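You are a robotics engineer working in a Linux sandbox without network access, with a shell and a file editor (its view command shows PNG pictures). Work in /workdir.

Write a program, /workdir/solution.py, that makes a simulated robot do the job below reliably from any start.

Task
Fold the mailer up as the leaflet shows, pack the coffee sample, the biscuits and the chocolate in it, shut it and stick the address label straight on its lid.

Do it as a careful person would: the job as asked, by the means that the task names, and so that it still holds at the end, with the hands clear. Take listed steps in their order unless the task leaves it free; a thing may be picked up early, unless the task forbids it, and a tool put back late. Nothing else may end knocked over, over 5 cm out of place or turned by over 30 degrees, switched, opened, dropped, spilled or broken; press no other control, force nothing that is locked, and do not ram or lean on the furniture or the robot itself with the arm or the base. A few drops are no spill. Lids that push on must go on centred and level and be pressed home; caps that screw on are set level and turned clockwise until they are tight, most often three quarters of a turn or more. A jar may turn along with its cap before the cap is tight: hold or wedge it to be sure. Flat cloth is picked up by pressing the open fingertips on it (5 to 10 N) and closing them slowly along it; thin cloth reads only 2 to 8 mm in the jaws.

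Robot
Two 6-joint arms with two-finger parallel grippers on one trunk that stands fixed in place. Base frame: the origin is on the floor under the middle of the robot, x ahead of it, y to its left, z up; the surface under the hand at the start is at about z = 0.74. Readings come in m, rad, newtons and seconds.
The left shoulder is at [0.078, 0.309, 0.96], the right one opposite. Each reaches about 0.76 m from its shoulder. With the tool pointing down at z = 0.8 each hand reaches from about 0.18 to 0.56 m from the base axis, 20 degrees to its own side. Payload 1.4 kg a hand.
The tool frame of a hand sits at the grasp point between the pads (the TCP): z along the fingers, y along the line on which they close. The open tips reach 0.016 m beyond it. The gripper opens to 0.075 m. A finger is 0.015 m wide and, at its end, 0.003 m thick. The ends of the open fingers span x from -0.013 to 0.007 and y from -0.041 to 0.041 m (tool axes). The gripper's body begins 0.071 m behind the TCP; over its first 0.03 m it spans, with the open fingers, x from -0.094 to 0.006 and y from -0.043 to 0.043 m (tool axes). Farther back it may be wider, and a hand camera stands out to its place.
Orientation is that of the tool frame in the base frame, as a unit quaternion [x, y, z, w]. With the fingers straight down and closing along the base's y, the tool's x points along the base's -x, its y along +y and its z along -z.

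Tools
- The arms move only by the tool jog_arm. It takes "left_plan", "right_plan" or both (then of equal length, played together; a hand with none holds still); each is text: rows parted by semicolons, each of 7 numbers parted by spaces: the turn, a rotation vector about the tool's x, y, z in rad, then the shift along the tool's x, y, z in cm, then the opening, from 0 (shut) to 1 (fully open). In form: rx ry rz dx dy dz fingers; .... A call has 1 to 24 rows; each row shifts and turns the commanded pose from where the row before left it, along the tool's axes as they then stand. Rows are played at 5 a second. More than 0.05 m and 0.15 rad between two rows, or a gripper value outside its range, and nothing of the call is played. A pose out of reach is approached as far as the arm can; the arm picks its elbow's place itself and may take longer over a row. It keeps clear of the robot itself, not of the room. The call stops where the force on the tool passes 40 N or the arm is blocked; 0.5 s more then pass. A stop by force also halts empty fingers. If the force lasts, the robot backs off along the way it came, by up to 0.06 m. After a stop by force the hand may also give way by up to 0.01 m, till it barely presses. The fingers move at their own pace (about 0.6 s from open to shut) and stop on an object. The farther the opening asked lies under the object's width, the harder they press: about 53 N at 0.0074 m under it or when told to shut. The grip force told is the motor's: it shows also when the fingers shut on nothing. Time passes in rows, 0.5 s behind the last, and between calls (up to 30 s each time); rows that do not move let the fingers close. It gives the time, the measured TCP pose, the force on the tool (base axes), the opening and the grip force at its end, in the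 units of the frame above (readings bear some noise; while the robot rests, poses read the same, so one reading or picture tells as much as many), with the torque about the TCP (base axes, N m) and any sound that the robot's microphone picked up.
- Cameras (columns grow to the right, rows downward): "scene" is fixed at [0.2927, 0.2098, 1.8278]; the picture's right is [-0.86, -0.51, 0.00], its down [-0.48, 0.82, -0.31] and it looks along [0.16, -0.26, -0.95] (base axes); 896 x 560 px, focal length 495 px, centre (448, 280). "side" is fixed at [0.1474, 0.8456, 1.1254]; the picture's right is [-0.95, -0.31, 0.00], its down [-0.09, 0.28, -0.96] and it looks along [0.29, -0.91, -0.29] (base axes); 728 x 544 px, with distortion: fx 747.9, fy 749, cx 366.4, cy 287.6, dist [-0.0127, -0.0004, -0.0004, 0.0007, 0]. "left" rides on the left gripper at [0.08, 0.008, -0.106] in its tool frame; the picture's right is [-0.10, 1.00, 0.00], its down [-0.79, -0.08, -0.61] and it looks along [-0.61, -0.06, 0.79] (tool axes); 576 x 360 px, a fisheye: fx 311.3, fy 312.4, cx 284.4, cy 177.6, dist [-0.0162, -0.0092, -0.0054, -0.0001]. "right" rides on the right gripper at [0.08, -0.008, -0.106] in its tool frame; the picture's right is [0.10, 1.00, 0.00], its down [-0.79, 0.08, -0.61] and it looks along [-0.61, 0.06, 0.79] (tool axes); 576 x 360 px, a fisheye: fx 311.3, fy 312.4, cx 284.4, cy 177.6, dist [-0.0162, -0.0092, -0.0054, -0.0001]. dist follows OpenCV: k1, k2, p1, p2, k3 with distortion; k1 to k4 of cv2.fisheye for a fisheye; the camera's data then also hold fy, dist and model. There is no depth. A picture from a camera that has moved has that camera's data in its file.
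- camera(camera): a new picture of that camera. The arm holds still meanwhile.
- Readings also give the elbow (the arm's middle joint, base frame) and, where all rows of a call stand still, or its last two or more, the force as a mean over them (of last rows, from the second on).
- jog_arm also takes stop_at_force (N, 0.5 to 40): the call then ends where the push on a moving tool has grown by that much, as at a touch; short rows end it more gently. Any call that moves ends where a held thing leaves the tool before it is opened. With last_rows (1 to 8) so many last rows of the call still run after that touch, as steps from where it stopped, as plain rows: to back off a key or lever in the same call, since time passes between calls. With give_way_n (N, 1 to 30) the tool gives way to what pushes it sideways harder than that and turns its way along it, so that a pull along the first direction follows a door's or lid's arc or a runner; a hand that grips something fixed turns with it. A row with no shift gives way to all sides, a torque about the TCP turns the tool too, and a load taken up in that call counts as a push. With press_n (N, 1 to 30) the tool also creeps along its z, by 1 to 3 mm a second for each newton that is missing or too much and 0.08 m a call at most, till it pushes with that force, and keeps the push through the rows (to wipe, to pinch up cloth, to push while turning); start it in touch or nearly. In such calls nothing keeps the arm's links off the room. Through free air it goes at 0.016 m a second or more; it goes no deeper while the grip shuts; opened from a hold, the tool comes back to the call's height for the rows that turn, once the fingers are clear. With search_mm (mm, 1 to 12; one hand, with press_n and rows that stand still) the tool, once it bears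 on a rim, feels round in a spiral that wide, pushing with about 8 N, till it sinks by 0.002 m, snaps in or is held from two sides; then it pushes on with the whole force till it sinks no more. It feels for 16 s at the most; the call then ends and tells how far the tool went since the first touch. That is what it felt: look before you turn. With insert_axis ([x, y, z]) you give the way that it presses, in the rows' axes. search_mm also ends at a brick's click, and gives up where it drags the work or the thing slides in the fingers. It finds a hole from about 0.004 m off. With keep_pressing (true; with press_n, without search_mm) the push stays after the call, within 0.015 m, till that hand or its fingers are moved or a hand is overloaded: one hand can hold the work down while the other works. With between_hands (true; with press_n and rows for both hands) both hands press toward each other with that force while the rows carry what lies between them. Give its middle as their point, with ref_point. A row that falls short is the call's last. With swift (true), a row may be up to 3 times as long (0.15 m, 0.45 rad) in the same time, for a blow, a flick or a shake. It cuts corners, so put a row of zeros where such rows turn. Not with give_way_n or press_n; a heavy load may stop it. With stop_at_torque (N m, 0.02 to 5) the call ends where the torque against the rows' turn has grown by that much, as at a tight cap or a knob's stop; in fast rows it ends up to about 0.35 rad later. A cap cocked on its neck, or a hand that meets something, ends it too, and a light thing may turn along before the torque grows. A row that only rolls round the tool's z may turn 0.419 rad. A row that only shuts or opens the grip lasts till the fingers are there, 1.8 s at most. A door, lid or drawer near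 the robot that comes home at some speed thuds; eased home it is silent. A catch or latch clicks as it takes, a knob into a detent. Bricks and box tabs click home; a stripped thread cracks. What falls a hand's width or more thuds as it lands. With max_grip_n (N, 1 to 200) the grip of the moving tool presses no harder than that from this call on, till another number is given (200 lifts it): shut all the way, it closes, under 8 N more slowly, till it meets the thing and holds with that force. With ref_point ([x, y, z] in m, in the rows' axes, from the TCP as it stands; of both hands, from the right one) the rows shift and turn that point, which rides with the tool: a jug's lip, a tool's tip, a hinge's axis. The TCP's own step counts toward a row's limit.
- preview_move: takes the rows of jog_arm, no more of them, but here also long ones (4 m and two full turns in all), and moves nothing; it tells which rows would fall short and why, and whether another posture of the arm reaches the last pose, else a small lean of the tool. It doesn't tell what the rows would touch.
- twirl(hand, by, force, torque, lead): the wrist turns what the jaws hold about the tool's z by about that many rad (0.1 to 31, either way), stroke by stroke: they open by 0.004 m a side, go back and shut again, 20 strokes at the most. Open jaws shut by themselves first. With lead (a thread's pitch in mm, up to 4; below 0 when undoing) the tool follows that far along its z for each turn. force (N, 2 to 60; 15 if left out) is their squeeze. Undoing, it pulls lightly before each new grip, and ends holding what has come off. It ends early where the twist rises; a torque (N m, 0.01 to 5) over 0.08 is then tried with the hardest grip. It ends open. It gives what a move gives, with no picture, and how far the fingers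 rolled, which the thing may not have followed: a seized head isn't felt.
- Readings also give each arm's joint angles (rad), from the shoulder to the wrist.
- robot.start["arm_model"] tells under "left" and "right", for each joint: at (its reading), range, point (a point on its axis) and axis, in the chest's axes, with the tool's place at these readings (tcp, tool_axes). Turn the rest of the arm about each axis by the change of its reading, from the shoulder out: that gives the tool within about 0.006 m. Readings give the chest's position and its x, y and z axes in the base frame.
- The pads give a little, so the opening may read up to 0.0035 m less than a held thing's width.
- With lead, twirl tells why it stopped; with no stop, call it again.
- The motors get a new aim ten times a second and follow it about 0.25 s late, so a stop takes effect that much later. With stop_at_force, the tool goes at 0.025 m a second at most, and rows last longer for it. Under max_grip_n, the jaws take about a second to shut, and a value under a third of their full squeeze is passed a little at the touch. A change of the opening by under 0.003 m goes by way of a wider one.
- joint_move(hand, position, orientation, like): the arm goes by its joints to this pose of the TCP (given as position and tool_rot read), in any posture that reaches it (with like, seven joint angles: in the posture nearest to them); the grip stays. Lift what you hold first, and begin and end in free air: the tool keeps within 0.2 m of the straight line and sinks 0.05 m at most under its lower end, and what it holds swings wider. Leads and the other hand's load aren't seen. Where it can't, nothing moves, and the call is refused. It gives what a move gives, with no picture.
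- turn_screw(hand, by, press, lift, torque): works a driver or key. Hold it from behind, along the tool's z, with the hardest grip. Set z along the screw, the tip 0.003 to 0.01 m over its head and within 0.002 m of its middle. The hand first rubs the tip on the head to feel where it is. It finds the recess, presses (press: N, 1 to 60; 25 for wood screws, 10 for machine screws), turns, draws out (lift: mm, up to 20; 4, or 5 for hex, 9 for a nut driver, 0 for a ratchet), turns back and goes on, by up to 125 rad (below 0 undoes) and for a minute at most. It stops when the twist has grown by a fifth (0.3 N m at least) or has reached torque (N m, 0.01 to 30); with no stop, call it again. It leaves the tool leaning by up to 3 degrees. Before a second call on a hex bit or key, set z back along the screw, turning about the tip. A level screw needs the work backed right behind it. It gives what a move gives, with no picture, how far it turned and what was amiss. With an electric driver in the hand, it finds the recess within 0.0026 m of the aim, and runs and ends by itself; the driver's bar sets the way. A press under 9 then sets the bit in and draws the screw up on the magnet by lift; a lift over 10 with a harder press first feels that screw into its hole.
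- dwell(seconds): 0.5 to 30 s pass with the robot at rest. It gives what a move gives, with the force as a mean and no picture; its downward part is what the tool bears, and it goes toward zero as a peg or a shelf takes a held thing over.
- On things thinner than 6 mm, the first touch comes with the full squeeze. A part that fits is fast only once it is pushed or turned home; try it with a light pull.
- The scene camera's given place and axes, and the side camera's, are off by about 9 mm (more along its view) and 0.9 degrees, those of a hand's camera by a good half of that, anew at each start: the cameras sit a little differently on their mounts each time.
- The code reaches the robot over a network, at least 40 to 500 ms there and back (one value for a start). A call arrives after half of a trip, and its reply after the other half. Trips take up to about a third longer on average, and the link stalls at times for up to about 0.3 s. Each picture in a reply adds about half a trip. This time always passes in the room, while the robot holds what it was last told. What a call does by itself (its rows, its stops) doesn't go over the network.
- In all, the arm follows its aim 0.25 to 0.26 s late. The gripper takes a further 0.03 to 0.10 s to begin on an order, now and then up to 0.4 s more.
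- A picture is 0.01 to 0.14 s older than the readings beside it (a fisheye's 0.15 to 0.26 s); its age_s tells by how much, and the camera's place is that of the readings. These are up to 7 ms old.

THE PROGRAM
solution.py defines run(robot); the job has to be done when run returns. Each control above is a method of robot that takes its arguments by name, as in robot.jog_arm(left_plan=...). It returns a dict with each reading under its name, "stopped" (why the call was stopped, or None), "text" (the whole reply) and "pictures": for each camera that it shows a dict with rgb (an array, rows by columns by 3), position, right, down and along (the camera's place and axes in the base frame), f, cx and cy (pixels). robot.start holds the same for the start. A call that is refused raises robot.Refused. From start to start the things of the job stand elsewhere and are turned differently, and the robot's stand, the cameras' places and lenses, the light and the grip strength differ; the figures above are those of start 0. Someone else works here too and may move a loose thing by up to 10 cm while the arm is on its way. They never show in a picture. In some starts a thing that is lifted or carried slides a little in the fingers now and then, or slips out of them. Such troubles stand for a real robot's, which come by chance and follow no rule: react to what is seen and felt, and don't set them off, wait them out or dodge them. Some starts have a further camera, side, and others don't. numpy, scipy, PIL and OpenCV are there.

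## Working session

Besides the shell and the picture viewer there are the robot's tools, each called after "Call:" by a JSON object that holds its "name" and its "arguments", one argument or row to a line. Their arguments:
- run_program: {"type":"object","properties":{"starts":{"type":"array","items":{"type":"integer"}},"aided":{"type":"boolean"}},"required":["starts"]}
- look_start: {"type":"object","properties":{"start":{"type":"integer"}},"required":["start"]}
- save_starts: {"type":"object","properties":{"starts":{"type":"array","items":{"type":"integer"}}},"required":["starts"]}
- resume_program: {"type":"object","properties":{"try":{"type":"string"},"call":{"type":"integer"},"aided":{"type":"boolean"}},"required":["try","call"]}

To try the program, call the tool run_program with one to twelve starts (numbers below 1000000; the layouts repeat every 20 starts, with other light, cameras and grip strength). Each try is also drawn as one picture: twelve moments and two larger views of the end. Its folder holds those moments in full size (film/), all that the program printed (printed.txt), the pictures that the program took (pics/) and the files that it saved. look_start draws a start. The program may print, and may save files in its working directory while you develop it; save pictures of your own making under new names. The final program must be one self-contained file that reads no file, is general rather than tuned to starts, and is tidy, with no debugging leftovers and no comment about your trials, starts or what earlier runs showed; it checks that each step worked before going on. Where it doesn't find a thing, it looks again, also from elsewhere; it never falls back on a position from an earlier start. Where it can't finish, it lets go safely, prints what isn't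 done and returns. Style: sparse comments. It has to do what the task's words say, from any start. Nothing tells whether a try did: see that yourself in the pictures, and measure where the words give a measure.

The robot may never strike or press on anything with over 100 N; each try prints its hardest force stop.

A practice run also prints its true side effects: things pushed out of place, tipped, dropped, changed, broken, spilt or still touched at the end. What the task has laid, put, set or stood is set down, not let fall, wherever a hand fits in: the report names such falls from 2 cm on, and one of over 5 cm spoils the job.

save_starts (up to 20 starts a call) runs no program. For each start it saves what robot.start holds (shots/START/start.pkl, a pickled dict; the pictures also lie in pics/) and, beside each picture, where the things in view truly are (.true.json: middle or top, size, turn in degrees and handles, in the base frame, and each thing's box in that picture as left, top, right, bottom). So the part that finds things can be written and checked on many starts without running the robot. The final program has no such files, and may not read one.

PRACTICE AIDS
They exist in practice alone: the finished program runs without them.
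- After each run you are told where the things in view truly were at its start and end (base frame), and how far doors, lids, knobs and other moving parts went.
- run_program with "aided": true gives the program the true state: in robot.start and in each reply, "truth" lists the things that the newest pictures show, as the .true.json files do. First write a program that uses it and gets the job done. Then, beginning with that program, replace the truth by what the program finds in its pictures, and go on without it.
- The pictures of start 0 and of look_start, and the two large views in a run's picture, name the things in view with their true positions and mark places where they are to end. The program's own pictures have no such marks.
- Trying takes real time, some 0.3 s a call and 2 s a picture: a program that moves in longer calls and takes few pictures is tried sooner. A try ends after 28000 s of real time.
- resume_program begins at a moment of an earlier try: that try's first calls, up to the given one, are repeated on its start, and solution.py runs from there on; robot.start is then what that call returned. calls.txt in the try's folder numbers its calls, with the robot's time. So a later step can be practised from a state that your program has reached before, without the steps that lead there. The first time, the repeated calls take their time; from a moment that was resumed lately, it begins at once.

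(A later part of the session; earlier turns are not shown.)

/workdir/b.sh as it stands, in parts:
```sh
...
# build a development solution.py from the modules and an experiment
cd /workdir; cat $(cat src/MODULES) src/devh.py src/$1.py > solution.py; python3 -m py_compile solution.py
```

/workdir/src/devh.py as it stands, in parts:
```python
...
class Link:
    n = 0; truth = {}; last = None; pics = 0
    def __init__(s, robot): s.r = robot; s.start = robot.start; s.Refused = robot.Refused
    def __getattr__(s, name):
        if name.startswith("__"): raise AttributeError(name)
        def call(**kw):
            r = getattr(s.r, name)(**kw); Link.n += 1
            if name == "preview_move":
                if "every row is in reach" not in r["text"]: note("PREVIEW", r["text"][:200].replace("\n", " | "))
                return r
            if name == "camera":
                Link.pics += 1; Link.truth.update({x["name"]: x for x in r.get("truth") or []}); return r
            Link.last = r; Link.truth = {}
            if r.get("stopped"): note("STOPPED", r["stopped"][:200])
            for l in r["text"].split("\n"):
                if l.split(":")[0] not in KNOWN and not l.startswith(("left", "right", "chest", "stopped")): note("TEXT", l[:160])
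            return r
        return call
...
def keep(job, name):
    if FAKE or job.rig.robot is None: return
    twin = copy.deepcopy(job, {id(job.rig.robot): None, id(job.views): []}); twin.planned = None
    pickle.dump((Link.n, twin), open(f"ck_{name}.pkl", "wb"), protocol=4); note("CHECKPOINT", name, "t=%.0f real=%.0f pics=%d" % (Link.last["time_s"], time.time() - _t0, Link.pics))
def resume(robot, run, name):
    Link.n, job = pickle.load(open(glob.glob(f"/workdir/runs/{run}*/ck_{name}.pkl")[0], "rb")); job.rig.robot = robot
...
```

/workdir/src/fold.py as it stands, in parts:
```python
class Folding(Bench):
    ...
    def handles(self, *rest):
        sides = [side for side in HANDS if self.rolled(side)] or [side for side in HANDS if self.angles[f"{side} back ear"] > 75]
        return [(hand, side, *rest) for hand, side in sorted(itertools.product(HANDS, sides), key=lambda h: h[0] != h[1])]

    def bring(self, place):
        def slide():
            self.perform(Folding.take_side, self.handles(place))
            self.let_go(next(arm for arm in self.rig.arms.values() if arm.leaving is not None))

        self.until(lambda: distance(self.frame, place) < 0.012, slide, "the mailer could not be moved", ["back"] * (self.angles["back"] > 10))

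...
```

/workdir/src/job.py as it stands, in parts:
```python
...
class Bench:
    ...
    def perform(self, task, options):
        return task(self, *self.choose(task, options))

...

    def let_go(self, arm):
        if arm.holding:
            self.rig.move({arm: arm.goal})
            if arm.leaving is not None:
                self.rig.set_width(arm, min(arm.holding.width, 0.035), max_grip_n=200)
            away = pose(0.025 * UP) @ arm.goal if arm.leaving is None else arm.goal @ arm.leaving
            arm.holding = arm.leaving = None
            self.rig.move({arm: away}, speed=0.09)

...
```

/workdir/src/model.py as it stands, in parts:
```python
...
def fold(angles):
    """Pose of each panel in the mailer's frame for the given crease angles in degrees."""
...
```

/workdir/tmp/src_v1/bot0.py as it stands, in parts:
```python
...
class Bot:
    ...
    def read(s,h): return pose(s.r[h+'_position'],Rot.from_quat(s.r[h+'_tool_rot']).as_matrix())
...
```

View /workdir/runs/075_start17/film.png

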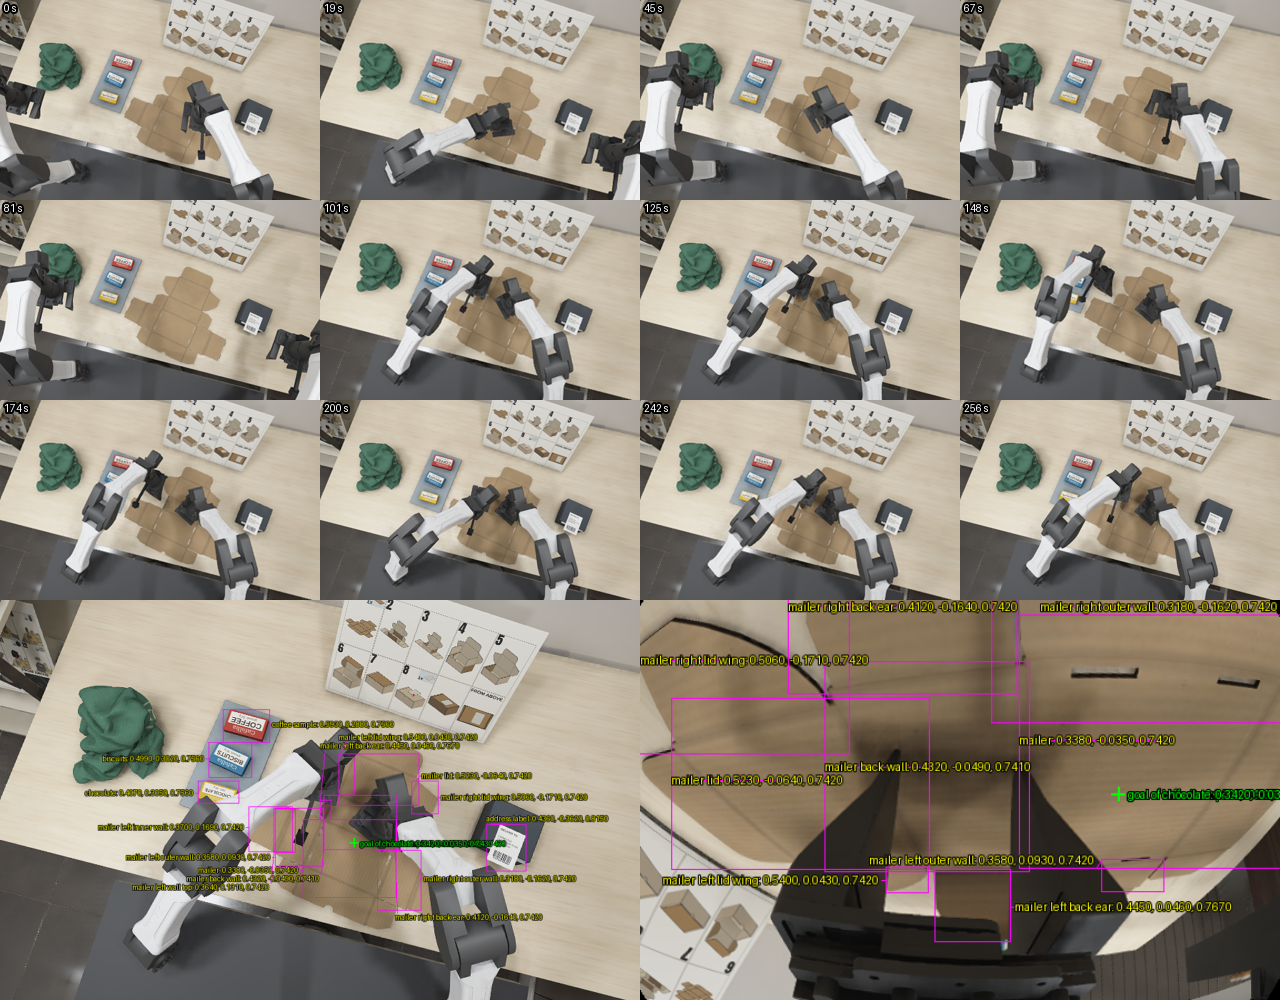

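```bash
cd /workdir; cat tmp/fall.txt | cut -c1-150 | tail -40; pkill -f fake.py; python3 - <<'E'
p='src/fold.py'; s=open(p).read()
s=s.replace("""        def slide():
            self.perform(Folding.take_side, self.handles(place))
            self.let_go(next(arm for arm in self.rig.arms.values() if arm.leaving is not None))
""","""        def slide():
            self.let_go(*self.rig.arms.values())
            self.perform(Folding.take_side, self.handles(place))
            self.let_go(*self.rig.arms.values())
""")
open(p,'w').write(s)
p='src/job.py'; s=open(p).read()
s=s.replace("""    def let_go(self, arm):
        if arm.holding:
""","""    def let_go(self, *arms):
        for arm in (arm for arm in arms if arm.holding):
""")
open(p,'w').write(s)
p='src/devh.py'; s=open(p).read()
s=s.replace("""            r = getattr(s.r, name)(**kw); Link.n += 1
""","""            t0 = time.time(); r = getattr(s.r, name)(**kw); Link.n += 1; Link.real[name] = Link.real.get(name, 0) + time.time() - t0
""").replace("n = 0; truth = {}; last = None; pics = 0","n = 0; truth = {}; last = None; pics = 0; real = {}")
s=s.replace("""time.time() - _t0, Link.pics))
def resume""","""time.time() - _t0, Link.pics), {k[:4]: int(v) for k, v in Link.real.items()}, "cpu", int(time.process_time()))
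def resume""")
open(p,'w').write(s)
E
./b.sh x2; nproc; cat /sys/fs/cgroup/cpu.max; ps aux --sort=-%cpu | head -8 | cut -c1-200; (top -b -d 30 -n 200 -w 150 | grep -A5 "PID" > tmp/top.txt &)
```

```text
 chose stow 0 coffee sample left False lack 0.0
 chose room 1 15 lack 0.2
 chose stow 0 biscuits left False lack 0.0
 chose stow 0 biscuits left False lack 0.0
 chose room 0 0 lack 0.0
 chose stow 0 chocolate left False lack 0.0
 chose stow 0 chocolate left False lack 0.0
 chose room 0 0 lack 0.0
 chose finish 1 (0.360 -0.040 0) lack 2.1
 chose take_side 0 left left (0.360 -0.040 0) lack 0.0
 chose bend_tuck 0 left lack 0.0
 chose shut_lid 0 left lack 0.0
 chose square_up 0 left lack 0.0
 chose transfer_label 18 right 60 -24 90 lack 5.5
   label miss [-0.  0.  0.] [0. 0. 0.]
 chose smooth_label 0 left lack 1.9
robot time 671 s, 283 calls, 166 pics, cpu 168 s
=== start 4
 chose fold_back_ear 0 left left lack 0.9
 chose fold_back 0 (0.345 -0.080 0) lack 0.0
 chose take_side 0 left left (0.345 -0.080 0) lack 0.0
 chose swing_back_wall 0 left left 50 lack 0.0
 chose swing_back_wall 0 left left 78 lack 0.0
 chose swing_back_wall 0 left left 97 lack 0.0
 chose fold_front 3 (0.375 -0.085 0) left lack 3.2
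 chose take_side 0 left left (0.375 -0.085 0) lack 0.0
  plan work fold_over right lack 2.6 lid choice 1
 chose fold_side 0 (0.375 -0.085 0) right lack 0.0
 chose fold_side 0 (0.375 -0.085 0) left lack 0.0
 chose pack 0 (0.345 -0.035 0) lack 0.1
 chose take_side 0 left left (0.345 -0.035 0) lack 0.0
 chose stow 0 coffee sample left False lack 0.0
 chose stow 0 coffee sample left False lack 0.0
 chose room 1 15 lack 0.2
 chose stow 0 biscuits left False lack 0.0
 chose stow 0 biscuits left False lack 0.0
 chose room 0 0 lack 0.0
 chose stow 0 chocolate left False lack 0.1
 chose stow 0 chocolate left False lack 0.1
 chose room 0 0 lack 0.0
2
USER       PID %CPU %MEM    VSZ   RSS TTY      STAT START   TIME COMMAND
agent     9356  100  0.1   7112  4228 ?        R    00:49   0:00 ps aux --sort=-%cpu
agent     9257 99.6  0.0      0     0 ?        ZN   00:35  13:43 [python3.13] <defunct>
root      8983  1.0  0.0      0     0 ?        I    00:26   0:13 [kdamond.0]
root         1  0.5  0.3  68040 13444 ?        S<Ll Dec21   2:48 /process_api --firecracker-init --addr 0.0.0.0:2024 --max-ws-buffer-size 32768 --block-local-connections --log-vsock-port 5002 --contro
root      8825  0.0  0.0      0     0 ?        I    00:15   0:00 [kworker/1:2-cgroup_pidlist_destroy]
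root      8985  0.0  0.0      0     0 ?        I    00:26   0:00 [kworker/0:2-virtio_vsock]
cat: /sys/fs/cgroup/cpu.max: No such file or directory
```

Call:
{"name": "run_program", "arguments": {
  "starts": [17,1],
  "aided": true
}}

```text
start 17: the program ran to its end; ended at 420 s after 348 calls; force stops 1, the hardest at 40 N; side effects: none; picture: runs/076_start17/film.png
truly, at the start (base frame, m): mailer middle [0.341, -0.033, 0.741], turned -101.0 degrees; coffee sample middle [0.593, 0.288, 0.756], turned 88.0 degrees; mailer inside top [0.345, -0.034, 0.743], turned -101.0 degrees; biscuits middle [0.499, 0.302, 0.756], turned 79.0 degrees; chocolate middle [0.407, 0.305, 0.756], turned 87.0 degrees; address label middle [0.436, -0.362, 0.815], turned -101.0 degrees; mailer right outer wall middle [0.317, -0.16, 0.741], turned to -0.0 degrees (shut 90.0, open 0.0); mailer right wall top middle [0.309, -0.198, 0.741], turned to 0.0 degrees (shut 90.0, open 0.0); mailer right front ear middle [0.228, -0.13, 0.741], turned to -0.0 degrees (shut 90.0, open 0.0); mailer right back ear middle [0.41, -0.165, 0.741], turned to 0.0 degrees (shut 90.0, open 0.0); mailer front wall middle [0.249, -0.015, 0.741], turned to 0.0 degrees (shut 90.0, open 0.0); mailer back wall middle [0.434, -0.051, 0.741], turned to -0.0 degrees (shut 90.0, open 0.0); mailer right inner wall middle [0.302, -0.235, 0.741], turned to 0.0 degrees (shut 90.0, open 0.0); mailer right lid wing middle [0.504, -0.176, 0.741], turned to 0.0 degrees (shut 90.0, open 0.0); mailer left outer wall middle [0.366, 0.093, 0.741], turned to -0.0 degrees (shut 90.0, open 0.0); mailer lid middle [0.525, -0.069, 0.741], turned to -0.0 degrees (shut 90.0, open 0.0)
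truly, at the end (base frame, m): mailer middle [0.361, -0.029, 0.76], turned -90.0 degrees; coffee sample middle [0.593, 0.288, 0.756], turned 88.0 degrees; mailer inside top [0.365, -0.029, 0.76], turned -90.0 degrees; biscuits middle [0.499, 0.302, 0.756], turned 79.0 degrees; chocolate middle [0.407, 0.305, 0.756], turned 87.0 degrees; address label middle [0.436, -0.362, 0.815], turned -101.0 degrees; mailer left back ear middle [0.452, 0.06, 0.768], turned to 90.3 degrees (shut 90.0, open 0.0); mailer left outer wall middle [0.362, 0.1, 0.76], turned to 0.9 degrees (shut 90.0, open 0.0); mailer left wall top middle [0.362, 0.139, 0.761], turned to -0.0 degrees (shut 90.0, open 0.0); mailer back wall middle [0.453, -0.029, 0.742], turned to 17.8 degrees (shut 90.0, open 0.0); mailer left inner wall middle [0.363, 0.177, 0.761], turned to -0.0 degrees (shut 90.0, open 0.0); mailer left lid wing middle [0.546, 0.078, 0.742], turned to 0.1 degrees (shut 90.0, open 0.0); mailer left front ear middle [0.273, 0.088, 0.789], turned to 0.0 degrees (shut 90.0, open 0.0); mailer lid middle [0.545, -0.03, 0.742], turned to 0.1 degrees (shut 90.0, open 0.0); mailer front wall middle [0.271, -0.028, 0.789], turned to 0.0 degrees (shut 90.0, open 0.0); mailer right back ear middle [0.451, -0.116, 0.768], turned to 97.0 degrees (shut 90.0, open 0.0)
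truly, parts that move: mailer right outer wall turns from 90 (shut) to 0 (open) degrees: -0 at the start, -0 to 0.2 on the way, 0.1 at the end; mailer right wall top turns from 90 (shut) to 0 (open) degrees: 0 at the start, 0 to 0 on the way, -0 at the end; mailer right front ear turns from 90 (shut) to 0 (open) degrees: -0 at the start, -0 to -0 on the way, 0 at the end; mailer right back ear turns from 90 (shut) to 0 (open) degrees: 0 at the start, 0 to 172 on the way, 97 at the end; mailer front wall turns from 90 (shut) to 0 (open) degrees: 0 at the start, 0 to 0.1 on the way, 0 at the end; mailer back wall turns from 90 (shut) to 0 (open) degrees: -0 at the start, -0 to 49.9 on the way, 17.8 at the end; mailer right inner wall turns from 90 (shut) to 0 (open) degrees: 0 at the start, 0 to 0 on the way, -0 at the end; mailer right lid wing turns from 90 (shut) to 0 (open) degrees: 0 at the start, 0 to 0.2 on the way, 0.2 at the end
CRASH

start 1: the program ran to its end; ended at 370 s after 357 calls; force stops 0; side effects: none; picture: runs/076_start1/film.png
truly, at the start (base frame, m): mailer middle [0.3, -0.044, 0.741], turned -78.0 degrees; coffee sample middle [0.289, 0.321, 0.756], turned -79.0 degrees; mailer inside top [0.304, -0.043, 0.743], turned -78.0 degrees; biscuits middle [0.384, 0.33, 0.756], turned -88.0 degrees; chocolate middle [0.474, 0.348, 0.756], turned -80.0 degrees; address label middle [0.402, -0.361, 0.815], turned -103.0 degrees; mailer front wall middle [0.208, -0.064, 0.741], turned to 0.0 degrees (shut 90.0, open 0.0); mailer right front ear middle [0.234, -0.178, 0.741], turned to -0.0 degrees (shut 90.0, open 0.0); mailer right outer wall middle [0.328, -0.17, 0.741], turned to -0.0 degrees (shut 90.0, open 0.0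); mailer back wall middle [0.393, -0.024, 0.741], turned to -0.0 degrees (shut 90.0, open 0.0); mailer right wall top middle [0.336, -0.208, 0.741], turned to 0.0 degrees (shut 90.0, open 0.0); mailer left front ear middle [0.184, 0.05, 0.741], turned to -0.0 degrees (shut 90.0, open 0.0); mailer left outer wall middle [0.273, 0.082, 0.741], turned to -0.0 degrees (shut 90.0, open 0.0); mailer right back ear middle [0.416, -0.138, 0.741], turned to 0.0 degrees (shut 90.0, open 0.0); mailer right inner wall middle [0.344, -0.246, 0.741], turned to 0.0 degrees (shut 90.0, open 0.0); mailer left back ear middle [0.366, 0.089, 0.741], turned to 0.0 degrees (shut 90.0, open 0.0)
truly, at the end (base frame, m): mailer middle [0.326, -0.03, 0.759], turned -89.0 degrees; coffee sample middle [0.289, 0.321, 0.756], turned -79.0 degrees; mailer inside top [0.33, -0.03, 0.76], turned -89.0 degrees; biscuits middle [0.384, 0.33, 0.756], turned -88.0 degrees; chocolate middle [0.474, 0.348, 0.756], turned -80.0 degrees; address label middle [0.402, -0.361, 0.815], turned -103.0 degrees; mailer left back ear middle [0.414, 0.062, 0.768], turned to 90.1 degrees (shut 90.0, open 0.0); mailer left outer wall middle [0.323, 0.099, 0.76], turned to 0.9 degrees (shut 90.0, open 0.0); mailer left wall top middle [0.323, 0.138, 0.76], turned to -0.0 degrees (shut 90.0, open 0.0); mailer back wall middle [0.418, -0.028, 0.742], turned to 17.3 degrees (shut 90.0, open 0.0); mailer left inner wall middle [0.322, 0.176, 0.761], turned to -0.0 degrees (shut 90.0, open 0.0); mailer left lid wing middle [0.508, 0.082, 0.742], turned to 0.1 degrees (shut 90.0, open 0.0); mailer left front ear middle [0.235, 0.085, 0.787], turned to 0.0 degrees (shut 90.0, open 0.0); mailer lid middle [0.51, -0.026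, 0.742], turned to 0.1 degrees (shut 90.0, open 0.0); mailer front wall middle [0.236, -0.032, 0.788], turned to 0.1 degrees (shut 90.0, open 0.0); mailer right back ear middle [0.418, -0.116, 0.768], turned to 95.3 degrees (shut 90.0, open 0.0)
truly, parts that move: mailer front wall turns from 90 (shut) to 0 (open) degrees: 0 at the start, 0 to 0.1 on the way, 0.1 at the end; mailer right front ear turns from 90 (shut) to 0 (open) degrees: -0 at the start, -0 to -0 on the way, 0 at the end; mailer right outer wall turns from 90 (shut) to 0 (open) degrees: -0 at the start, -0 to -0 on the way, 0 at the end; mailer back wall turns from 90 (shut) to 0 (open) degrees: -0 at the start, -0.2 to 49.9 on the way, 17.3 at the end; mailer right wall top turns from 90 (shut) to 0 (open) degrees: 0 at the start, 0 to 0 on the way, -0 at the end; mailer left front ear turns from 90 (shut) to 0 (open) degrees: -0 at the start, -0 to -0 on the way, 0 at the end; mailer left outer wall turns from 90 (shut) to 0 (open) degrees: -0 at the start, -0 to 2 on the way, 0.9 at the end; mailer right back ear turns from 90 (shut) to 0 (open) degrees: 0 at the start, 0 to 172 on the way, 95.3 at the end
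CRASH
```

```bash
cd /workdir; pkill top; for d in runs/076_*; do echo == $d; grep -v "^  \|^$" $d/dbg.txt | cut -c1-200; done; tail -40 tmp/top.txt | cut -c1-120
```

```text
== runs/076_start1
[43] calibration [6, 6] 1.07
[44] CHECKPOINT cal t=79 real=154 pics=14 {'prev': 36, 'jog_': 65, 'came': 24} cpu 27
[47]  chose fold_back_ear 0 left left lack 0.0
[68]  see (0.302 -0.042 12) err [0.9 0.2] 0.0 413/456
[79]  see (0.302 -0.042 12) err [0.7 0.3] 0.0 402/442 Lbear=25/26
[106]  see (0.302 -0.043 12) err [ 0.6 -0.1] 0.1 619/633
[116]  see (0.302 -0.042 12) err [0.7 0.3] 0.0 386/517 Lbear=96/95
[116] CHECKPOINT fold_back_ear_left_left t=150 real=344 pics=29 {'prev': 70, 'jog_': 169, 'came': 57, 'dwel': 3} cpu 44
[116]  chose fold_back 0 (0.325 -0.030 0) lack 0.0
[120]  chose take_side 0 left left (0.325 -0.030 0) lack 0.0
[128]  see (0.302 -0.042 12) err [1.  0.5] -0.1 478/501
[136]   gripped left 2.10
[155]  see (0.325 -0.032 -0) err [0.4 0.4] -0.6 766/805 Lbear=95/90
[178]  see (0.324 -0.032 -0) err [0.3 0.1] -0.4 606/653
[189]  see (0.324 -0.032 -0) err [0.2 0.1] -0.4 567/611 Rbear=20/21
[216]  see (0.325 -0.032 -0) err [0.4 0.2] -0.5 637/666
[226]  see (0.325 -0.032 -0) err [0.5 0.3] -0.5 546/584 Rbear=97/96
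[236]  chose swing_back_wall 0 left left 50 lack 0.0
[248]  see (0.325 -0.032 -0) err [0.6 0.5] -0.5 378/421
[254]   gripped left 2.20
[267]  see (0.325 -0.031 0) err [-1.5  0.7] 0.0 614/828 back=-2/18 lid=2/0 tilt 18
[267]  chose swing_back_wall 0 left left 50 lack 0.0
[275]  see (0.327 -0.030 1) err [1.3 1.5] 0.3 218/501 tilt 18
[297]   gripped left 1.90
[310]  see (0.326 -0.029 0) err [-0.5  1.5] -0.9 587/816 back=-1/18 lid=2/0 tilt 18
[310]  chose swing_back_wall 0 left left 50 lack 0.0
[322]  see (0.328 -0.029 1) err [1.6 1.5] -0.5 213/491 tilt 18
[344]   gripped left 2.00
[357]  see (0.326 -0.028 1) err [-1.3  0.8] -0.3 572/798 back=-2/17 lid=2/0 tilt 17
[357]  "solution.py", line 1439, in fold_up
sol.Failed: the back wall does not stand (it did not take)
[357] END real=893 pics=61
== runs/076_start17
[43] calibration [6, 6] 0.87
[44] CHECKPOINT cal t=84 real=159 pics=14 {'prev': 38, 'jog_': 67, 'came': 27} cpu 26
[47]  chose fold_back_ear 0 left left lack 0.0
[70]  see (0.327 -0.032 -11) err [-0.2  0.2] -0.1 535/572
[81]  see (0.327 -0.032 -11) err [-0.3  0.2] -0.1 487/521 Lbear=28/28
[108]  see (0.327 -0.032 -11) err [-0.3  0.1] -0.1 668/700
[112] STOPPED stopped in row 14 (left hand): the force on the tool passed its limit at 40 N (the readings are from after the stop); the commanded pose is now the measured one
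[112] MISHAP the left back ear flap does not stand a move ended early: stopped in row 14 (left hand): the force on the tool passed its limit at 40 N (the readings are from after the stop); the command
[123]  see (0.327 -0.032 -11) err [-0.3  0.2] -0.0 1016/1021 Lbear=93
[123] CHECKPOINT fold_back_ear_left_left t=177 real=392 pics=29 {'prev': 86, 'jog_': 196, 'came': 63} cpu 47
[123]  chose fold_back 0 (0.345 -0.030 0) lack 0.0
[123]  chose take_side 0 left left (0.345 -0.030 0) lack 0.0
[135]  see (0.327 -0.032 -11) err [0.  0.3] -0.1 433/465
[147]   gripped left 2.40
[160]  see (0.346 -0.031 -0) err [-0.3  1. ] 0.0 739/762
[179]  see (0.346 -0.032 -0) err [-0.4  0.6] 0.2 590/653
[190]  see (0.346 -0.032 -0) err [-0.4  0.6] 0.2 535/592 Rbear=12/14
[213]  see (0.346 -0.031 -0) err [-0.3  0.8] 0.1 606/645
[223]  see (0.346 -0.031 -0) err [-0.2  0.7] 0.1 570/597 Rbear=98/97
[233]  chose swing_back_wall 0 left left 50 lack 0.0
[245]  see (0.346 -0.031 -0) err [-0.1  0.7] 0.0 477/515
[255]   gripped left 2.00
[268]  see (0.345 -0.030 -0) err [-2.  -0.4] -0.0 651/906 back=-2/18 lid=2/0 tilt 18
[268]  chose swing_back_wall 0 left left 50 lack 0.0
[280]  see (0.352 -0.029 -1) err [ 4.4 -0. ] -0.3 232/533 tilt 18
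[294]   gripped left 2.20
[307]  see (0.345 -0.029 -0) err [-2.   0.1] -0.2 605/870 back=-2/18 lid=2/0 tilt 18
[307]  chose swing_back_wall 0 left left 50 lack 0.0
[313]  see (0.351 -0.029 -1) err [4.  0.4] -0.4 232/526 tilt 18
[335]   gripped left 1.90
[348]  see (0.345 -0.028 -1) err [-2.4  0.4] -0.4 620/870 back=-1/18 lid=1/0 tilt 18
[348]  "solution.py", line 1439, in fold_up
sol.Failed: the back wall does not stand (it did not take)
[348] END real=942 pics=61
 9387 agent     20   0  528332 151716  55860 S   5.6   3.7   1:28.41 python3.13
  440 root      20   0   40968  25756   5468 S   1.8   0.6   7:35.38 python3.13
 9384 agent     20   0   20368  16684   8724 S   1.5   0.4   0:07.01 python3.13
 8983 root      20   0       0      0      0 I   1.0   0.0   0:22.18 kdamond.0
    1 root      10 -10   70452  15200   9876 S   0.8   0.4   2:54.95 process_api
--
  PID USER      PR  NI    VIRT    RES    SHR S  %CPU  %MEM     TIME+ COMMAND
 9383 agent     20   0  534604 158120  55932 S  16.8   3.9   1:26.00 python3.13
  440 root      20   0   40968  25756   5468 S   1.7   0.6   7:35.90 python3.13
 8983 root      20   0       0      0      0 I   1.1   0.0   0:22.50 kdamond.0
 9384 agent     20   0   20368  16684   8724 S   1.0   0.4   0:07.31 python3.13
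 9380 agent     20   0   20488  16844   8764 S   0.8   0.4   0:06.67 python3.13
--
  PID USER      PR  NI    VIRT    RES    SHR S  %CPU  %MEM     TIME+ COMMAND
 9383 agent     20   0  534604 158120  55932 S   4.8   3.9   1:27.44 python3.13
  440 root      20   0   40968  25756   5468 S   1.8   0.6   7:36.44 python3.13
 9380 agent     20   0   20488  16848   8764 S   1.7   0.4   0:07.17 python3.13
 8983 root      20   0       0      0      0 I   0.9   0.0   0:22.78 kdamond.0
 9384 agent     20   0   20368  16684   8724 S   0.8   0.4   0:07.56 python3.13
--
  PID USER      PR  NI    VIRT    RES    SHR S  %CPU  %MEM     TIME+ COMMAND
  440 root      20   0   40968  25756   5468 S   1.7   0.6   7:36.95 python3.13
 8983 root      20   0       0      0      0 I   0.8   0.0   0:23.03 kdamond.0
 9380 agent     20   0   20488  16848   8764 S   0.8   0.4   0:07.42 python3.13
 9383 agent     20   0  534604 158120  55932 S   0.8   3.9   1:27.69 python3.13
    1 root      10 -10   70340  15020   9876 S   0.8   0.4   2:55.64 process_api
--
  PID USER      PR  NI    VIRT    RES    SHR S  %CPU  %MEM     TIME+ COMMAND
  440 root      20   0   40968  25756   5468 S   1.7   0.6   7:37.45 python3.13
 8983 root      20   0       0      0      0 I   0.7   0.0   0:23.24 kdamond.0
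    1 root      10 -10   69492  14636   9876 S   0.5   0.4   2:55.80 process_api
 9380 agent     20   0   20488  16848   8764 S   0.3   0.4   0:07.51 python3.13
   15 root      20   0       0      0      0 I   0.0   0.0   0:05.01 rcu_preempt
--
  PID USER      PR  NI    VIRT    RES    SHR S  %CPU  %MEM     TIME+ COMMAND
    1 root      10 -10   69180  14392   9876 S   2.8   0.4   2:56.63 process_api
  440 root      20   0   40968  25756   5468 S   1.6   0.6   7:37.94 python3.13
 8983 root      20   0       0      0      0 I   0.6   0.0   0:23.42 kdamond.0
 8985 root      20   0       0      0      0 R   0.2   0.0   0:00.79 kworker/0:2-virtio_vsock
 9279 root      20   0       0      0      0 I   0.1   0.0   0:00.45 kworker/1:1-mm_percpu_wq
```

```bash
cd /workdir; ls tmp/src_v1; grep -n "def fold_back_wall\|def raise_back\|def swing\|def take_ear\|def turn_back" tmp/src_v1/*.py; sed -n '/def grip_ear/,/def fold_front/p' tmp/src_v1/fold.py | cut -c1-190 | head -80; grep -n "def " tmp/src_v1/fold.py
```

```text
MODULES
bot0.py
calib.py
core.py
devh.py
fold.py
label.py
lid.py
model.py
pack.py
rig.py
space.py
x0.py
x1.py
x2.py
x3.py
x4.py
tmp/src_v1/fold.py:122:    def swing_back_wall(self, arm, to):
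3:def heading(d):
7:def pad(turn, width, side):
13:    def __init__(self, rig, frame, things):
17:    def blocks(self, angles={}, without=(), margin=0.005):
22:    def touch(self, at, turn, tip=TIP, width=0.0, give=(0, 0, 0), push=(0, 0, 0), speed=None, angles={}, without=()):
27:    def on(self, name, point, angles={}):
31:    def clearance(self, arm, steps=None):
35:    def plan(self, arm, choices, others=None, supple=15.0, limit=0.007):
49:    def go(self, arm, step, settle=True):
58:    def perform(self, arm, steps, speed=0.08):
62:    def park(self, arm):
66:    def hold(self, arm, spots, work, swept, force):
68:        def touches(u, v, width, web):
81:    def work(self, arm, choices, spots, force=20):
98:    def let_go(self, arm, rise=0.025):
103:    def pinch_ear(self, arm, side, to=None):
109:        def touches(lean):
122:    def swing_back_wall(self, arm, to):
129:    def carry(self, arm, goal):
135:    def release(self, arm, width=0.035, rise=0.05):
140:    def lift_edge(self, arm, name, hinge, out, radius, to, spots, lift=3.0, flat=True):
146:        def touches(web, tilt):
165:    def webs(self, arm, out):
170:    def fold_over(self, arm, name, hinge, out, radius, edge, spots, carried=(), seconds=0.5, force=3.0, press=10, lean=40, rolls=((0, 0),)):
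175:        def touches(web, roll, aside):
176:            def turn(a):
180:            def along(a, push=0, shown=None):
197:    def sweep_ear(self, arm, side, spots, to=168, seconds=0.5):
201:        def along(a, radius=42, off=6, height=14, force=0.0, shown=None):
217:    def side_touch(self, side, outer, roll, radius, off, aside, width, finger, force=0.0, give=(10, 12, 0), shift=(0, 0), free=False, lean=20, u=-5):
227:    def roll_of(self, side):
230:    def raise_side(self, side, tilt=12):
257:    def roll_side(self, side):
261:        def touches(lean):
276:    def seat_tabs(self, arm, above):
294:    def grip_wall(self, arm, side, leans=(52, 46, 40)):
295:        def touches(lean):
```

```bash
cd /workdir; sed -n 103,139p tmp/src_v1/fold.py | cut -c1-190; for r in $(grep -l "swing\|back" runs/0[2-5]*/dbg.txt | head -0); do :; done; ls runs | tr '\n' ' ' | cut -c1-400; grep -h -B1 -A3 "tilt\|back=" runs/03[0-9]*/dbg.txt | grep -i "back\|ba=" | cut -c1-170 | head -40
```

```text
    def pinch_ear(self, arm, side, to=None):
        """Takes a standing back ear between the fingers, so that it could turn the back wall to an angle."""
        name, now = f"{side} back ear", self.angles["back"]
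        point = (90, SIDES[side] * 119, 0)
        turns = [] if to is None else list(np.linspace(now, to, 7)[1:])

        def touches(lean):
            turn, at = tool(0, lean), self.on(name, point)
            path = [self.touch(at - d * turn[:, 2], turn, width=0.04) for d in (0.04, 0.0)]
            return path + [self.touch(self.on(name, point, {"back": a}), tool(0, lean + a - now), push=-7 * UP,
                                      angles={"back": a}, without=(name,)) for a in turns]

        steps = self.plan(arm, map(touches, (10, 20, 0, 30) if to is None else min(52 - to + now, 10) + vec(0, 4, -5, 8)))
        self.perform(arm, steps[:2])
        self.rig.settle(arm, within=0.0015)
        self.rig.set_width(arm, 0)
        note("  pinched", arm.width)
        return steps[2:]

    def swing_back_wall(self, arm, to):
        hinge = self.frame @ pose((0.059, 0, 0))
        grasp, now = inv(hinge) @ arm.goal, self.angles["back"]
        path = [Step(hinge @ pose(0 * UP, rot((0, -1, 0), a - now)) @ grasp, -4 * UP) for a in np.linspace(now, to, 5)[1:]]
        self.rig.move({arm: path}, speed=0.06, spin=25)
        self.angles["back"] = to

    def carry(self, arm, goal):
        """Slides the mailer over the table by what the hand holds."""
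        grasp = inv(self.frame) @ arm.goal
        self.rig.move({arm: [blend(self.frame, goal, s) @ grasp for s in (0.25, 0.5, 0.75, 1)]}, speed=0.07, spin=20, settle=True)
        self.frame = goal

    def release(self, arm, width=0.035, rise=0.05):
        self.rig.move({arm: arm.goal})
        self.rig.set_width(arm, width)
        self.rig.move({arm: pose(rise * UP) @ arm.goal}, speed=0.1)

002_start19 003_start19 004_start11 004_start8 005_start11 005_start8 006_start17 007_start17 008_start17 009_start17 010_start17 011_start17 012_start17 013_start17 014_start17 015_start17 016_start17 017_start17 018_start17 019_start17 020_start17 021_start17 022_start17 023_start17 024_start17 025_start17 026_start17 027_start17 028_start17 029_start17 030_start17 031_start17 032_start17 033_st
[123] swung [0.346, -0.034, 0.741] 2.000 0 back=48 Lbackear=92 Rbackear=90
[136] carried [0.339, -0.037, 0.742] 2.000 0 back=17 Lbackear=91 Rbackear=90
[137] CHECKPOINT back
[111] swung [0.343, -0.04, 0.741] 0.000 0 back=50 Lbackear=90 Rbackear=90
[117] released [0.343, -0.04, 0.741] 0.000 0 back=19 Lbackear=90 Rbackear=90
[128] swung [0.343, -0.039, 0.742] 1.000 0 back=78 Lbackear=90 Rbackear=90
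[134] released [0.344, -0.039, 0.741] 1.000 0 back=33 Lbackear=89 Rbackear=90
[149] swung [0.342, -0.035, 0.742] 1.000 1 back=92 Lbackear=90 Rbackear=90
[160] released [0.402, -0.043, 0.741] 1.000 0 back=41 Lbackear=90 Rbackear=90
[161] CHECKPOINT back
[179] lifted [0.405, -0.044, 0.741] 2.000 0 back=40 Lbackear=90 Rbackear=90
[179] lifted [0.403, -0.043, 0.741] 2.000 0 back=40 Lbackear=90 Rbackear=90
[186] lifted [0.403, -0.044, 0.741] 2.000 0 back=40 Lbackear=90 Rbackear=90
[192]   plan left lack 0.4 left back ear choice 2
[208] folded [0.398, -0.043, 0.742] 3.000 0 back=24 Lbackear=95 Rbackear=90
[168] rocked ([0.402, -0.044, 0.755], 0.0, 13) Lbackear=90 Rbackear=90 back=39 front=1
[177] under ([0.417, -0.044, 0.779], 1.0, 39) Lbackear=90 Rbackear=90 back=39 front=1
[185] held ([0.408, -0.043, 0.741], 3.0, 0) Lbackear=90 Rbackear=90 back=37 front=10
[187] 0 ([0.408, -0.043, 0.741], 3.0, 0) Lbackear=90 Rbackear=90 back=37 front=21
[189] 1 ([0.408, -0.043, 0.741], 3.0, 0) Lbackear=90 Rbackear=90 back=37 front=48
[191] 2 ([0.408, -0.044, 0.741], 3.0, 0) Lbackear=90 Rbackear=90 back=37 front=84
[193] 3 ([0.408, -0.044, 0.741], 3.0, 0) Lbackear=90 Rbackear=90 back=37 front=100
[195] 4 ([0.408, -0.044, 0.741], 3.0, 0) Lbackear=90 Rbackear=90 back=37 front=49
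[197] 5 ([0.408, -0.044, 0.741], 3.0, 0) Lbackear=90 Rbackear=90 back=37 front=49
[199] 6 ([0.408, -0.044, 0.741], 3.0, 0) Lbackear=90 Rbackear=90 back=37 front=49
[201] 7 ([0.408, -0.044, 0.741], 3.0, 0) Lbackear=90 Rbackear=90 back=37 front=49
[203] 8 ([0.408, -0.044, 0.741], 3.0, 0) Lbackear=90 Rbackear=90 back=37 front=49
[205] 9 ([0.408, -0.044, 0.741], 3.0, 0) Lbackear=90 Rbackear=90 back=37 front=49
[207] 10 ([0.408, -0.044, 0.741], 3.0, 0) Lbackear=90 Rbackear=90 back=37 front=49
[209] 11 ([0.408, -0.044, 0.741], 3.0, 0) Lbackear=90 Rbackear=90 back=37 front=49
[211] 12 ([0.408, -0.044, 0.741], 3.0, 0) Lbackear=90 Rbackear=90 back=37 front=49
[217] end [0.408, -0.043, 0.741] 3.000 0 Rbackear=90
[178] lift [0.401, -0.044, 0.741] 1.000 0 back=41 front=13 Lbackear=90 Rbackear=90
[178] lift [0.402, -0.045, 0.741] 2.000 0 back=41 front=18 Lbackear=90 Rbackear=90
[193] front [0.403, -0.045, 0.741] 2.000 0 Rbackear=90
[237] ear [0.403, -0.045, 0.741] 2.000 0 back=36 front=53 Lbackear=80 Rbackear=76
[278] ear [0.403, -0.045, 0.741] 2.000 0 back=36 front=51 Lbackear=78 Rbackear=76
[285] end [0.403, -0.045, 0.741] 2.000 0 Rbackear=76
[176] lift [0.402, -0.045, 0.741] 1.000 0 back=41 front=18 Lbackear=90 Rbackear=90
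```

```bash
cd /workdir; grep -v "take_side\|chose room\|stow\|label miss" tmp/fall.txt | cut -c1-130; ls runs/033*; grep -l "swing_back_wall" runs/*/solution.py 2>/dev/null | head -3; cat tmp/src_v1/x0.py tmp/src_v1/x1.py
```

```text
=== start 0
 chose fold_back_ear 0 left left lack 0.0
 chose fold_back 0 (0.345 -0.030 -18) lack 0.1
 chose swing_back_wall 0 left left 50 lack 0.0
 chose swing_back_wall 0 left left 78 lack 0.0
 chose swing_back_wall 1 right right 97 lack 0.3
 chose fold_front 1 (0.375 -0.035 0) left lack 0.4
 chose fold_side 0 (0.335 -0.035 0) right lack 0.0
 chose fold_side 0 (0.335 -0.035 0) left lack 0.0
 chose pack 0 (0.335 -0.035 0) lack 1.8
 chose finish 0 (0.335 -0.035 0) lack 1.9
 chose bend_tuck 0 left lack 0.0
 chose shut_lid 0 left lack 0.0
 chose square_up 0 left lack 0.0
 chose transfer_label 2 right 52 0 90 lack 2.3
 chose smooth_label 0 left lack 1.9
robot time 635 s, 272 calls, 161 pics, cpu 115 s
=== start 1
 chose fold_back_ear 0 left left lack 0.0
 chose fold_back 0 (0.325 -0.030 0) lack 0.0
 chose swing_back_wall 0 left left 50 lack 0.0
 chose swing_back_wall 0 left left 78 lack 0.0
 chose swing_back_wall 0 left left 97 lack 0.0
 chose fold_front 1 (0.375 -0.035 0) left lack 0.4
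 chose fold_side 0 (0.335 -0.035 0) right lack 0.0
 chose fold_side 0 (0.335 -0.035 0) left lack 0.0
 chose pack 0 (0.335 -0.035 0) lack 0.0
 chose finish 0 (0.335 -0.035 0) lack 1.9
 chose bend_tuck 0 left lack 0.0
 chose shut_lid 0 left lack 0.0
 chose square_up 0 left lack 0.0
 chose transfer_label 8 right 52 -12 90 lack 3.5
 chose smooth_label 0 left lack 1.9
robot time 626 s, 270 calls, 161 pics, cpu 111 s
=== start 2
 chose fold_back_ear 0 left left lack 0.0
 chose fold_back 1 (0.325 -0.105 9) lack 0.2
 chose swing_back_wall 0 left left 50 lack 0.0
 chose swing_back_wall 0 left left 78 lack 0.0
 chose swing_back_wall 1 right right 97 lack 0.2
 chose fold_front 14 (0.375 -0.135 0) right lack 6.8
  plan work fold_over left lack 4.0 front choice 1
 chose fold_side 2 (0.375 -0.135 0) right lack 0.4
 chose fold_side 0 (0.375 -0.135 0) left lack 0.0
 chose pack 0 (0.345 -0.035 0) lack 0.0
 chose finish 10 (0.380 -0.065 0) lack 2.0
 chose bend_tuck 0 left lack 0.0
 chose shut_lid 0 left lack 0.0
 chose square_up 0 left lack 0.0
 chose transfer_label 13 right 60 12 -90 lack 2.6
 chose smooth_label 0 left lack 0.0
robot time 638 s, 275 calls, 167 pics, cpu 317 s
=== start 3
 chose fold_back_ear 0 left left lack 0.0
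 chose fold_back 0 (0.345 -0.030 0) lack 0.0
 chose swing_back_wall 0 left left 50 lack 0.0
 chose swing_back_wall 0 left left 78 lack 0.0
 chose swing_back_wall 0 left left 97 lack 0.0
 chose fold_front 1 (0.375 -0.035 0) left lack 0.4
 chose fold_side 0 (0.335 -0.035 0) right lack 0.0
 chose fold_side 0 (0.335 -0.035 0) left lack 0.0
 chose pack 0 (0.335 -0.035 0) lack 0.0
 chose finish 1 (0.360 -0.040 0) lack 2.1
 chose bend_tuck 0 left lack 0.0
 chose shut_lid 0 left lack 0.0
 chose square_up 0 left lack 0.0
 chose transfer_label 18 right 60 -24 90 lack 5.5
 chose smooth_label 0 left lack 1.9
robot time 671 s, 283 calls, 166 pics, cpu 168 s
=== start 4
 chose fold_back_ear 0 left left lack 0.9
 chose fold_back 0 (0.345 -0.080 0) lack 0.0
 chose swing_back_wall 0 left left 50 lack 0.0
 chose swing_back_wall 0 left left 78 lack 0.0
 chose swing_back_wall 0 left left 97 lack 0.0
 chose fold_front 3 (0.375 -0.085 0) left lack 3.2
  plan work fold_over right lack 2.6 lid choice 1
 chose fold_side 0 (0.375 -0.085 0) right lack 0.0
 chose fold_side 0 (0.375 -0.085 0) left lack 0.0
 chose pack 0 (0.345 -0.035 0) lack 0.1
calls.txt
ck_back.pkl
ck_front.pkl
dbg.txt
film
film.png
pics
printed.txt
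solution.py
runs/023_start17/solution.py
runs/024_start17/solution.py
runs/025_start17/solution.py
def tool(az,tilt=0,roll=0): return rz(az)@rot((0,1,0),-tilt)@DOWN@rz(roll)
def run(robot):
    b=Bot(robot)
    m=[t for t in robot.start['truth'] if t['name']=='mailer'][0] if any(t['name']=='mailer' for t in robot.start['truth']) else None
    print(m)
    c=vec(*m['centre'])
    b.go({'left':pose((0.3,0.45,1.0),DOWN),'right':pose((0.3,-0.45,1.0),DOWN)})
    b.pic('scene')
    rng=np.random.default_rng(1)
    for h,sg in (('left',1),('right',-1)):
        n=0
        while n<22:
            p=c+vec(rng.uniform(-.06,.15),rng.uniform(-.15,.15),rng.uniform(.09,.17))
            az=np.degrees(np.arctan2(p[1]-sg*.3,p[0]-.06))
            T=pose(p,tool(az+rng.uniform(-40,40),rng.uniform(0,45),rng.uniform(-70,70)))
            if min(b.ch[h].ik(blend(b.cmd[h],T,s))[1] for s in np.linspace(0.1,1,10))<0.08: continue
            cam=apply(T,(0.08,0,-0.106)); d=T[:3,:3]@vec(-0.4,0,0.92); hit=cam+d*(0.743-cam[2])/d[2]
            if np.linalg.norm(hit-c-vec(.05,0,0))>0.12 or cam[0]<0.22 or cam[2]<0.88: continue
            b.go({h:T},grip={h:n%2}); b.pic(h); n+=1
        b.go({h:[pose((0.3,sg*0.15,0.92),DOWN),pose((0.3,sg*0.45,1.0),DOWN)]})
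    b.save()
    print('\n'*3)
def main(robot):
    job=resume(robot,'007_start17','cal'); rig=job.rig
    L,R=rig.left,rig.right
    off=None
    if not FAKE:
        tr(rig,'start'); off=job.frame@inv(true_frame())
    job.drag(L,pose((0.345,-0.03,TABLE+HALF)))
    if not FAKE:
        tr(rig,'dragged',('scene','left')); job.frame=off@true_frame(); note(job.frame[:3,3])
    for s,arm,other in ((-1,R,L),(1,L,R)):
        name=arm.name+' back ear'
        job.hold(other,0.092,-s*0.04,30)
        job.lift_edge(arm,[name],(0.09,s*0.09,0),(0,s,0),0.054,70)
        tr(rig,'lifted',('scene',arm.name))
        job.fold_over(arm,name,(0.09,s*0.09,0),(0,s,0),0.04)
        tr(rig,'folded',('scene',arm.name))
        job.let_go(other)
        job.park(other); job.park(arm)
    keep('ears',job)
```

```bash
cd /workdir; f=$(grep -l "released.*back=19" runs/*/dbg.txt | tail -1); echo $f; sed -n '/^def main/,$p' $(dirname $f)/solution.py | cut -c1-170; for g in $(grep -l "CHECKPOINT back\|CHECKPOINT front" runs/*/dbg.txt | tail -3); do echo $g; sed -n '/^def main/,$p' $(dirname $g)/solution.py | cut -c1-170; done | tail -60
```

```text
runs/033_start17/dbg.txt
def main(robot):
    job=resume(robot,'032_start17','ears'); rig=job.rig
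    L,R=rig.left,rig.right
    job.park(R)
    for to in (50,78,97):
        steps=job.pinch_ear(L,'left',to)
        rig.move({L:steps},speed=0.05,spin=20); job.angles['back']=to
        sync(job,'swung',L); st(L,job.frame); job.angles['back']=to
        job.swing_back_wall(L,0.53*to-3)
        if to==97: job.carry(L,on_table(0.385,-0.04,0))
        job.release(L)
        sync(job,'released',L)
    job.park(L)
    keep('back',job)
    job.hold(L,0.01,0.04,30,0.03,later=[{'front':a} for a in (60,90,120)])
    job.lift_edge(R,'front',(-0.059,-0.05,0),(-1,0,0),0.07,50,lift=6)
    sync(job,'lifted',R)
    keep('front',job)
runs/039_start17/dbg.txt
def main(robot):
    job=resume(robot,'033_start17','back'); rig=job.rig
    L,R=rig.left,rig.right
    A=[(0.026,v,0.06) for v in (0.033,0.04,0.025)]
    job.lift_edge(R,'front',(-0.059,-0.06,0),(-1,0,0),0.07,55,A,lift=2.5)
    sync(job,'lift',R,front=20)
    keep('lift',job); stepwise(job,['front','right back ear','left back ear'],('side',))
    job.fold_over(R,'front',(-0.059,-0.05,0),(-1,0,0),0.05,0.07,A,force=2.5,lean=35,rolls=((-90,15),))
    job.park(R); job.park(L)
    sync(job,'front',R,front=95)
    if not FAKE: keep('front',job)
runs/040_start17/dbg.txt
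def main(robot):
    job=resume(robot,'039_start17','lift'); rig=job.rig
    L,R=rig.left,rig.right
    A=[(0.026,v,0.06) for v in (0.033,0.04,0.025)]
    job.fold_over(R,'front',(-0.059,-0.05,0),(-1,0,0),0.05,0.07,A,force=2.5,lean=35,rolls=((-90,15),))
    sync(job,'front',R,front=95)
    job.park(R); job.park(L)
    if not FAKE: keep('front',job)
    if job.angles['front']<80: return
    stepwise(job,['front','right front ear','left front ear'],('side',))
    for arm,s in ((R,-1),(L,1)):
        job.sweep_ear(arm,arm.name,[(u,-s*v,0.06) for u in (0.01,0.025) for v in (0.035,0.045)])
        sync(job,'ear',arm)
    job.park(R); job.park(L)
    sync(job,'end',R)
    if not FAKE: keep('fears',job)
runs/042_start17/dbg.txt
def main(robot):
    job=resume(robot,'039_start17','lift'); rig=job.rig
    L,R=rig.left,rig.right
    A=[(0.026,v,0.06) for v in (0.033,0.04,0.025)]
    stepwise(job,['front','right front ear'],('side',))
    job.fold_over(R,'front',(-0.059,-0.05,0),(-1,0,0),0.053,0.07,A,force=3,press=18,seconds=3,lean=35,rolls=((-90,15),))
    del rig.move
    sync(job,'front',R,front=95)
    if not FAKE: keep('front',job)
    if job.angles['front']<80: return
    for arm,s in ((R,-1),(L,1)):
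        job.sweep_ear(arm,arm.name,[(u,-s*v,0.06) for u in (0.01,0.025) for v in (0.035,0.045)],to=160)
        sync(job,'ear',arm)
    job.park(R); job.park(L)
    if not FAKE: keep('fears',job)
```

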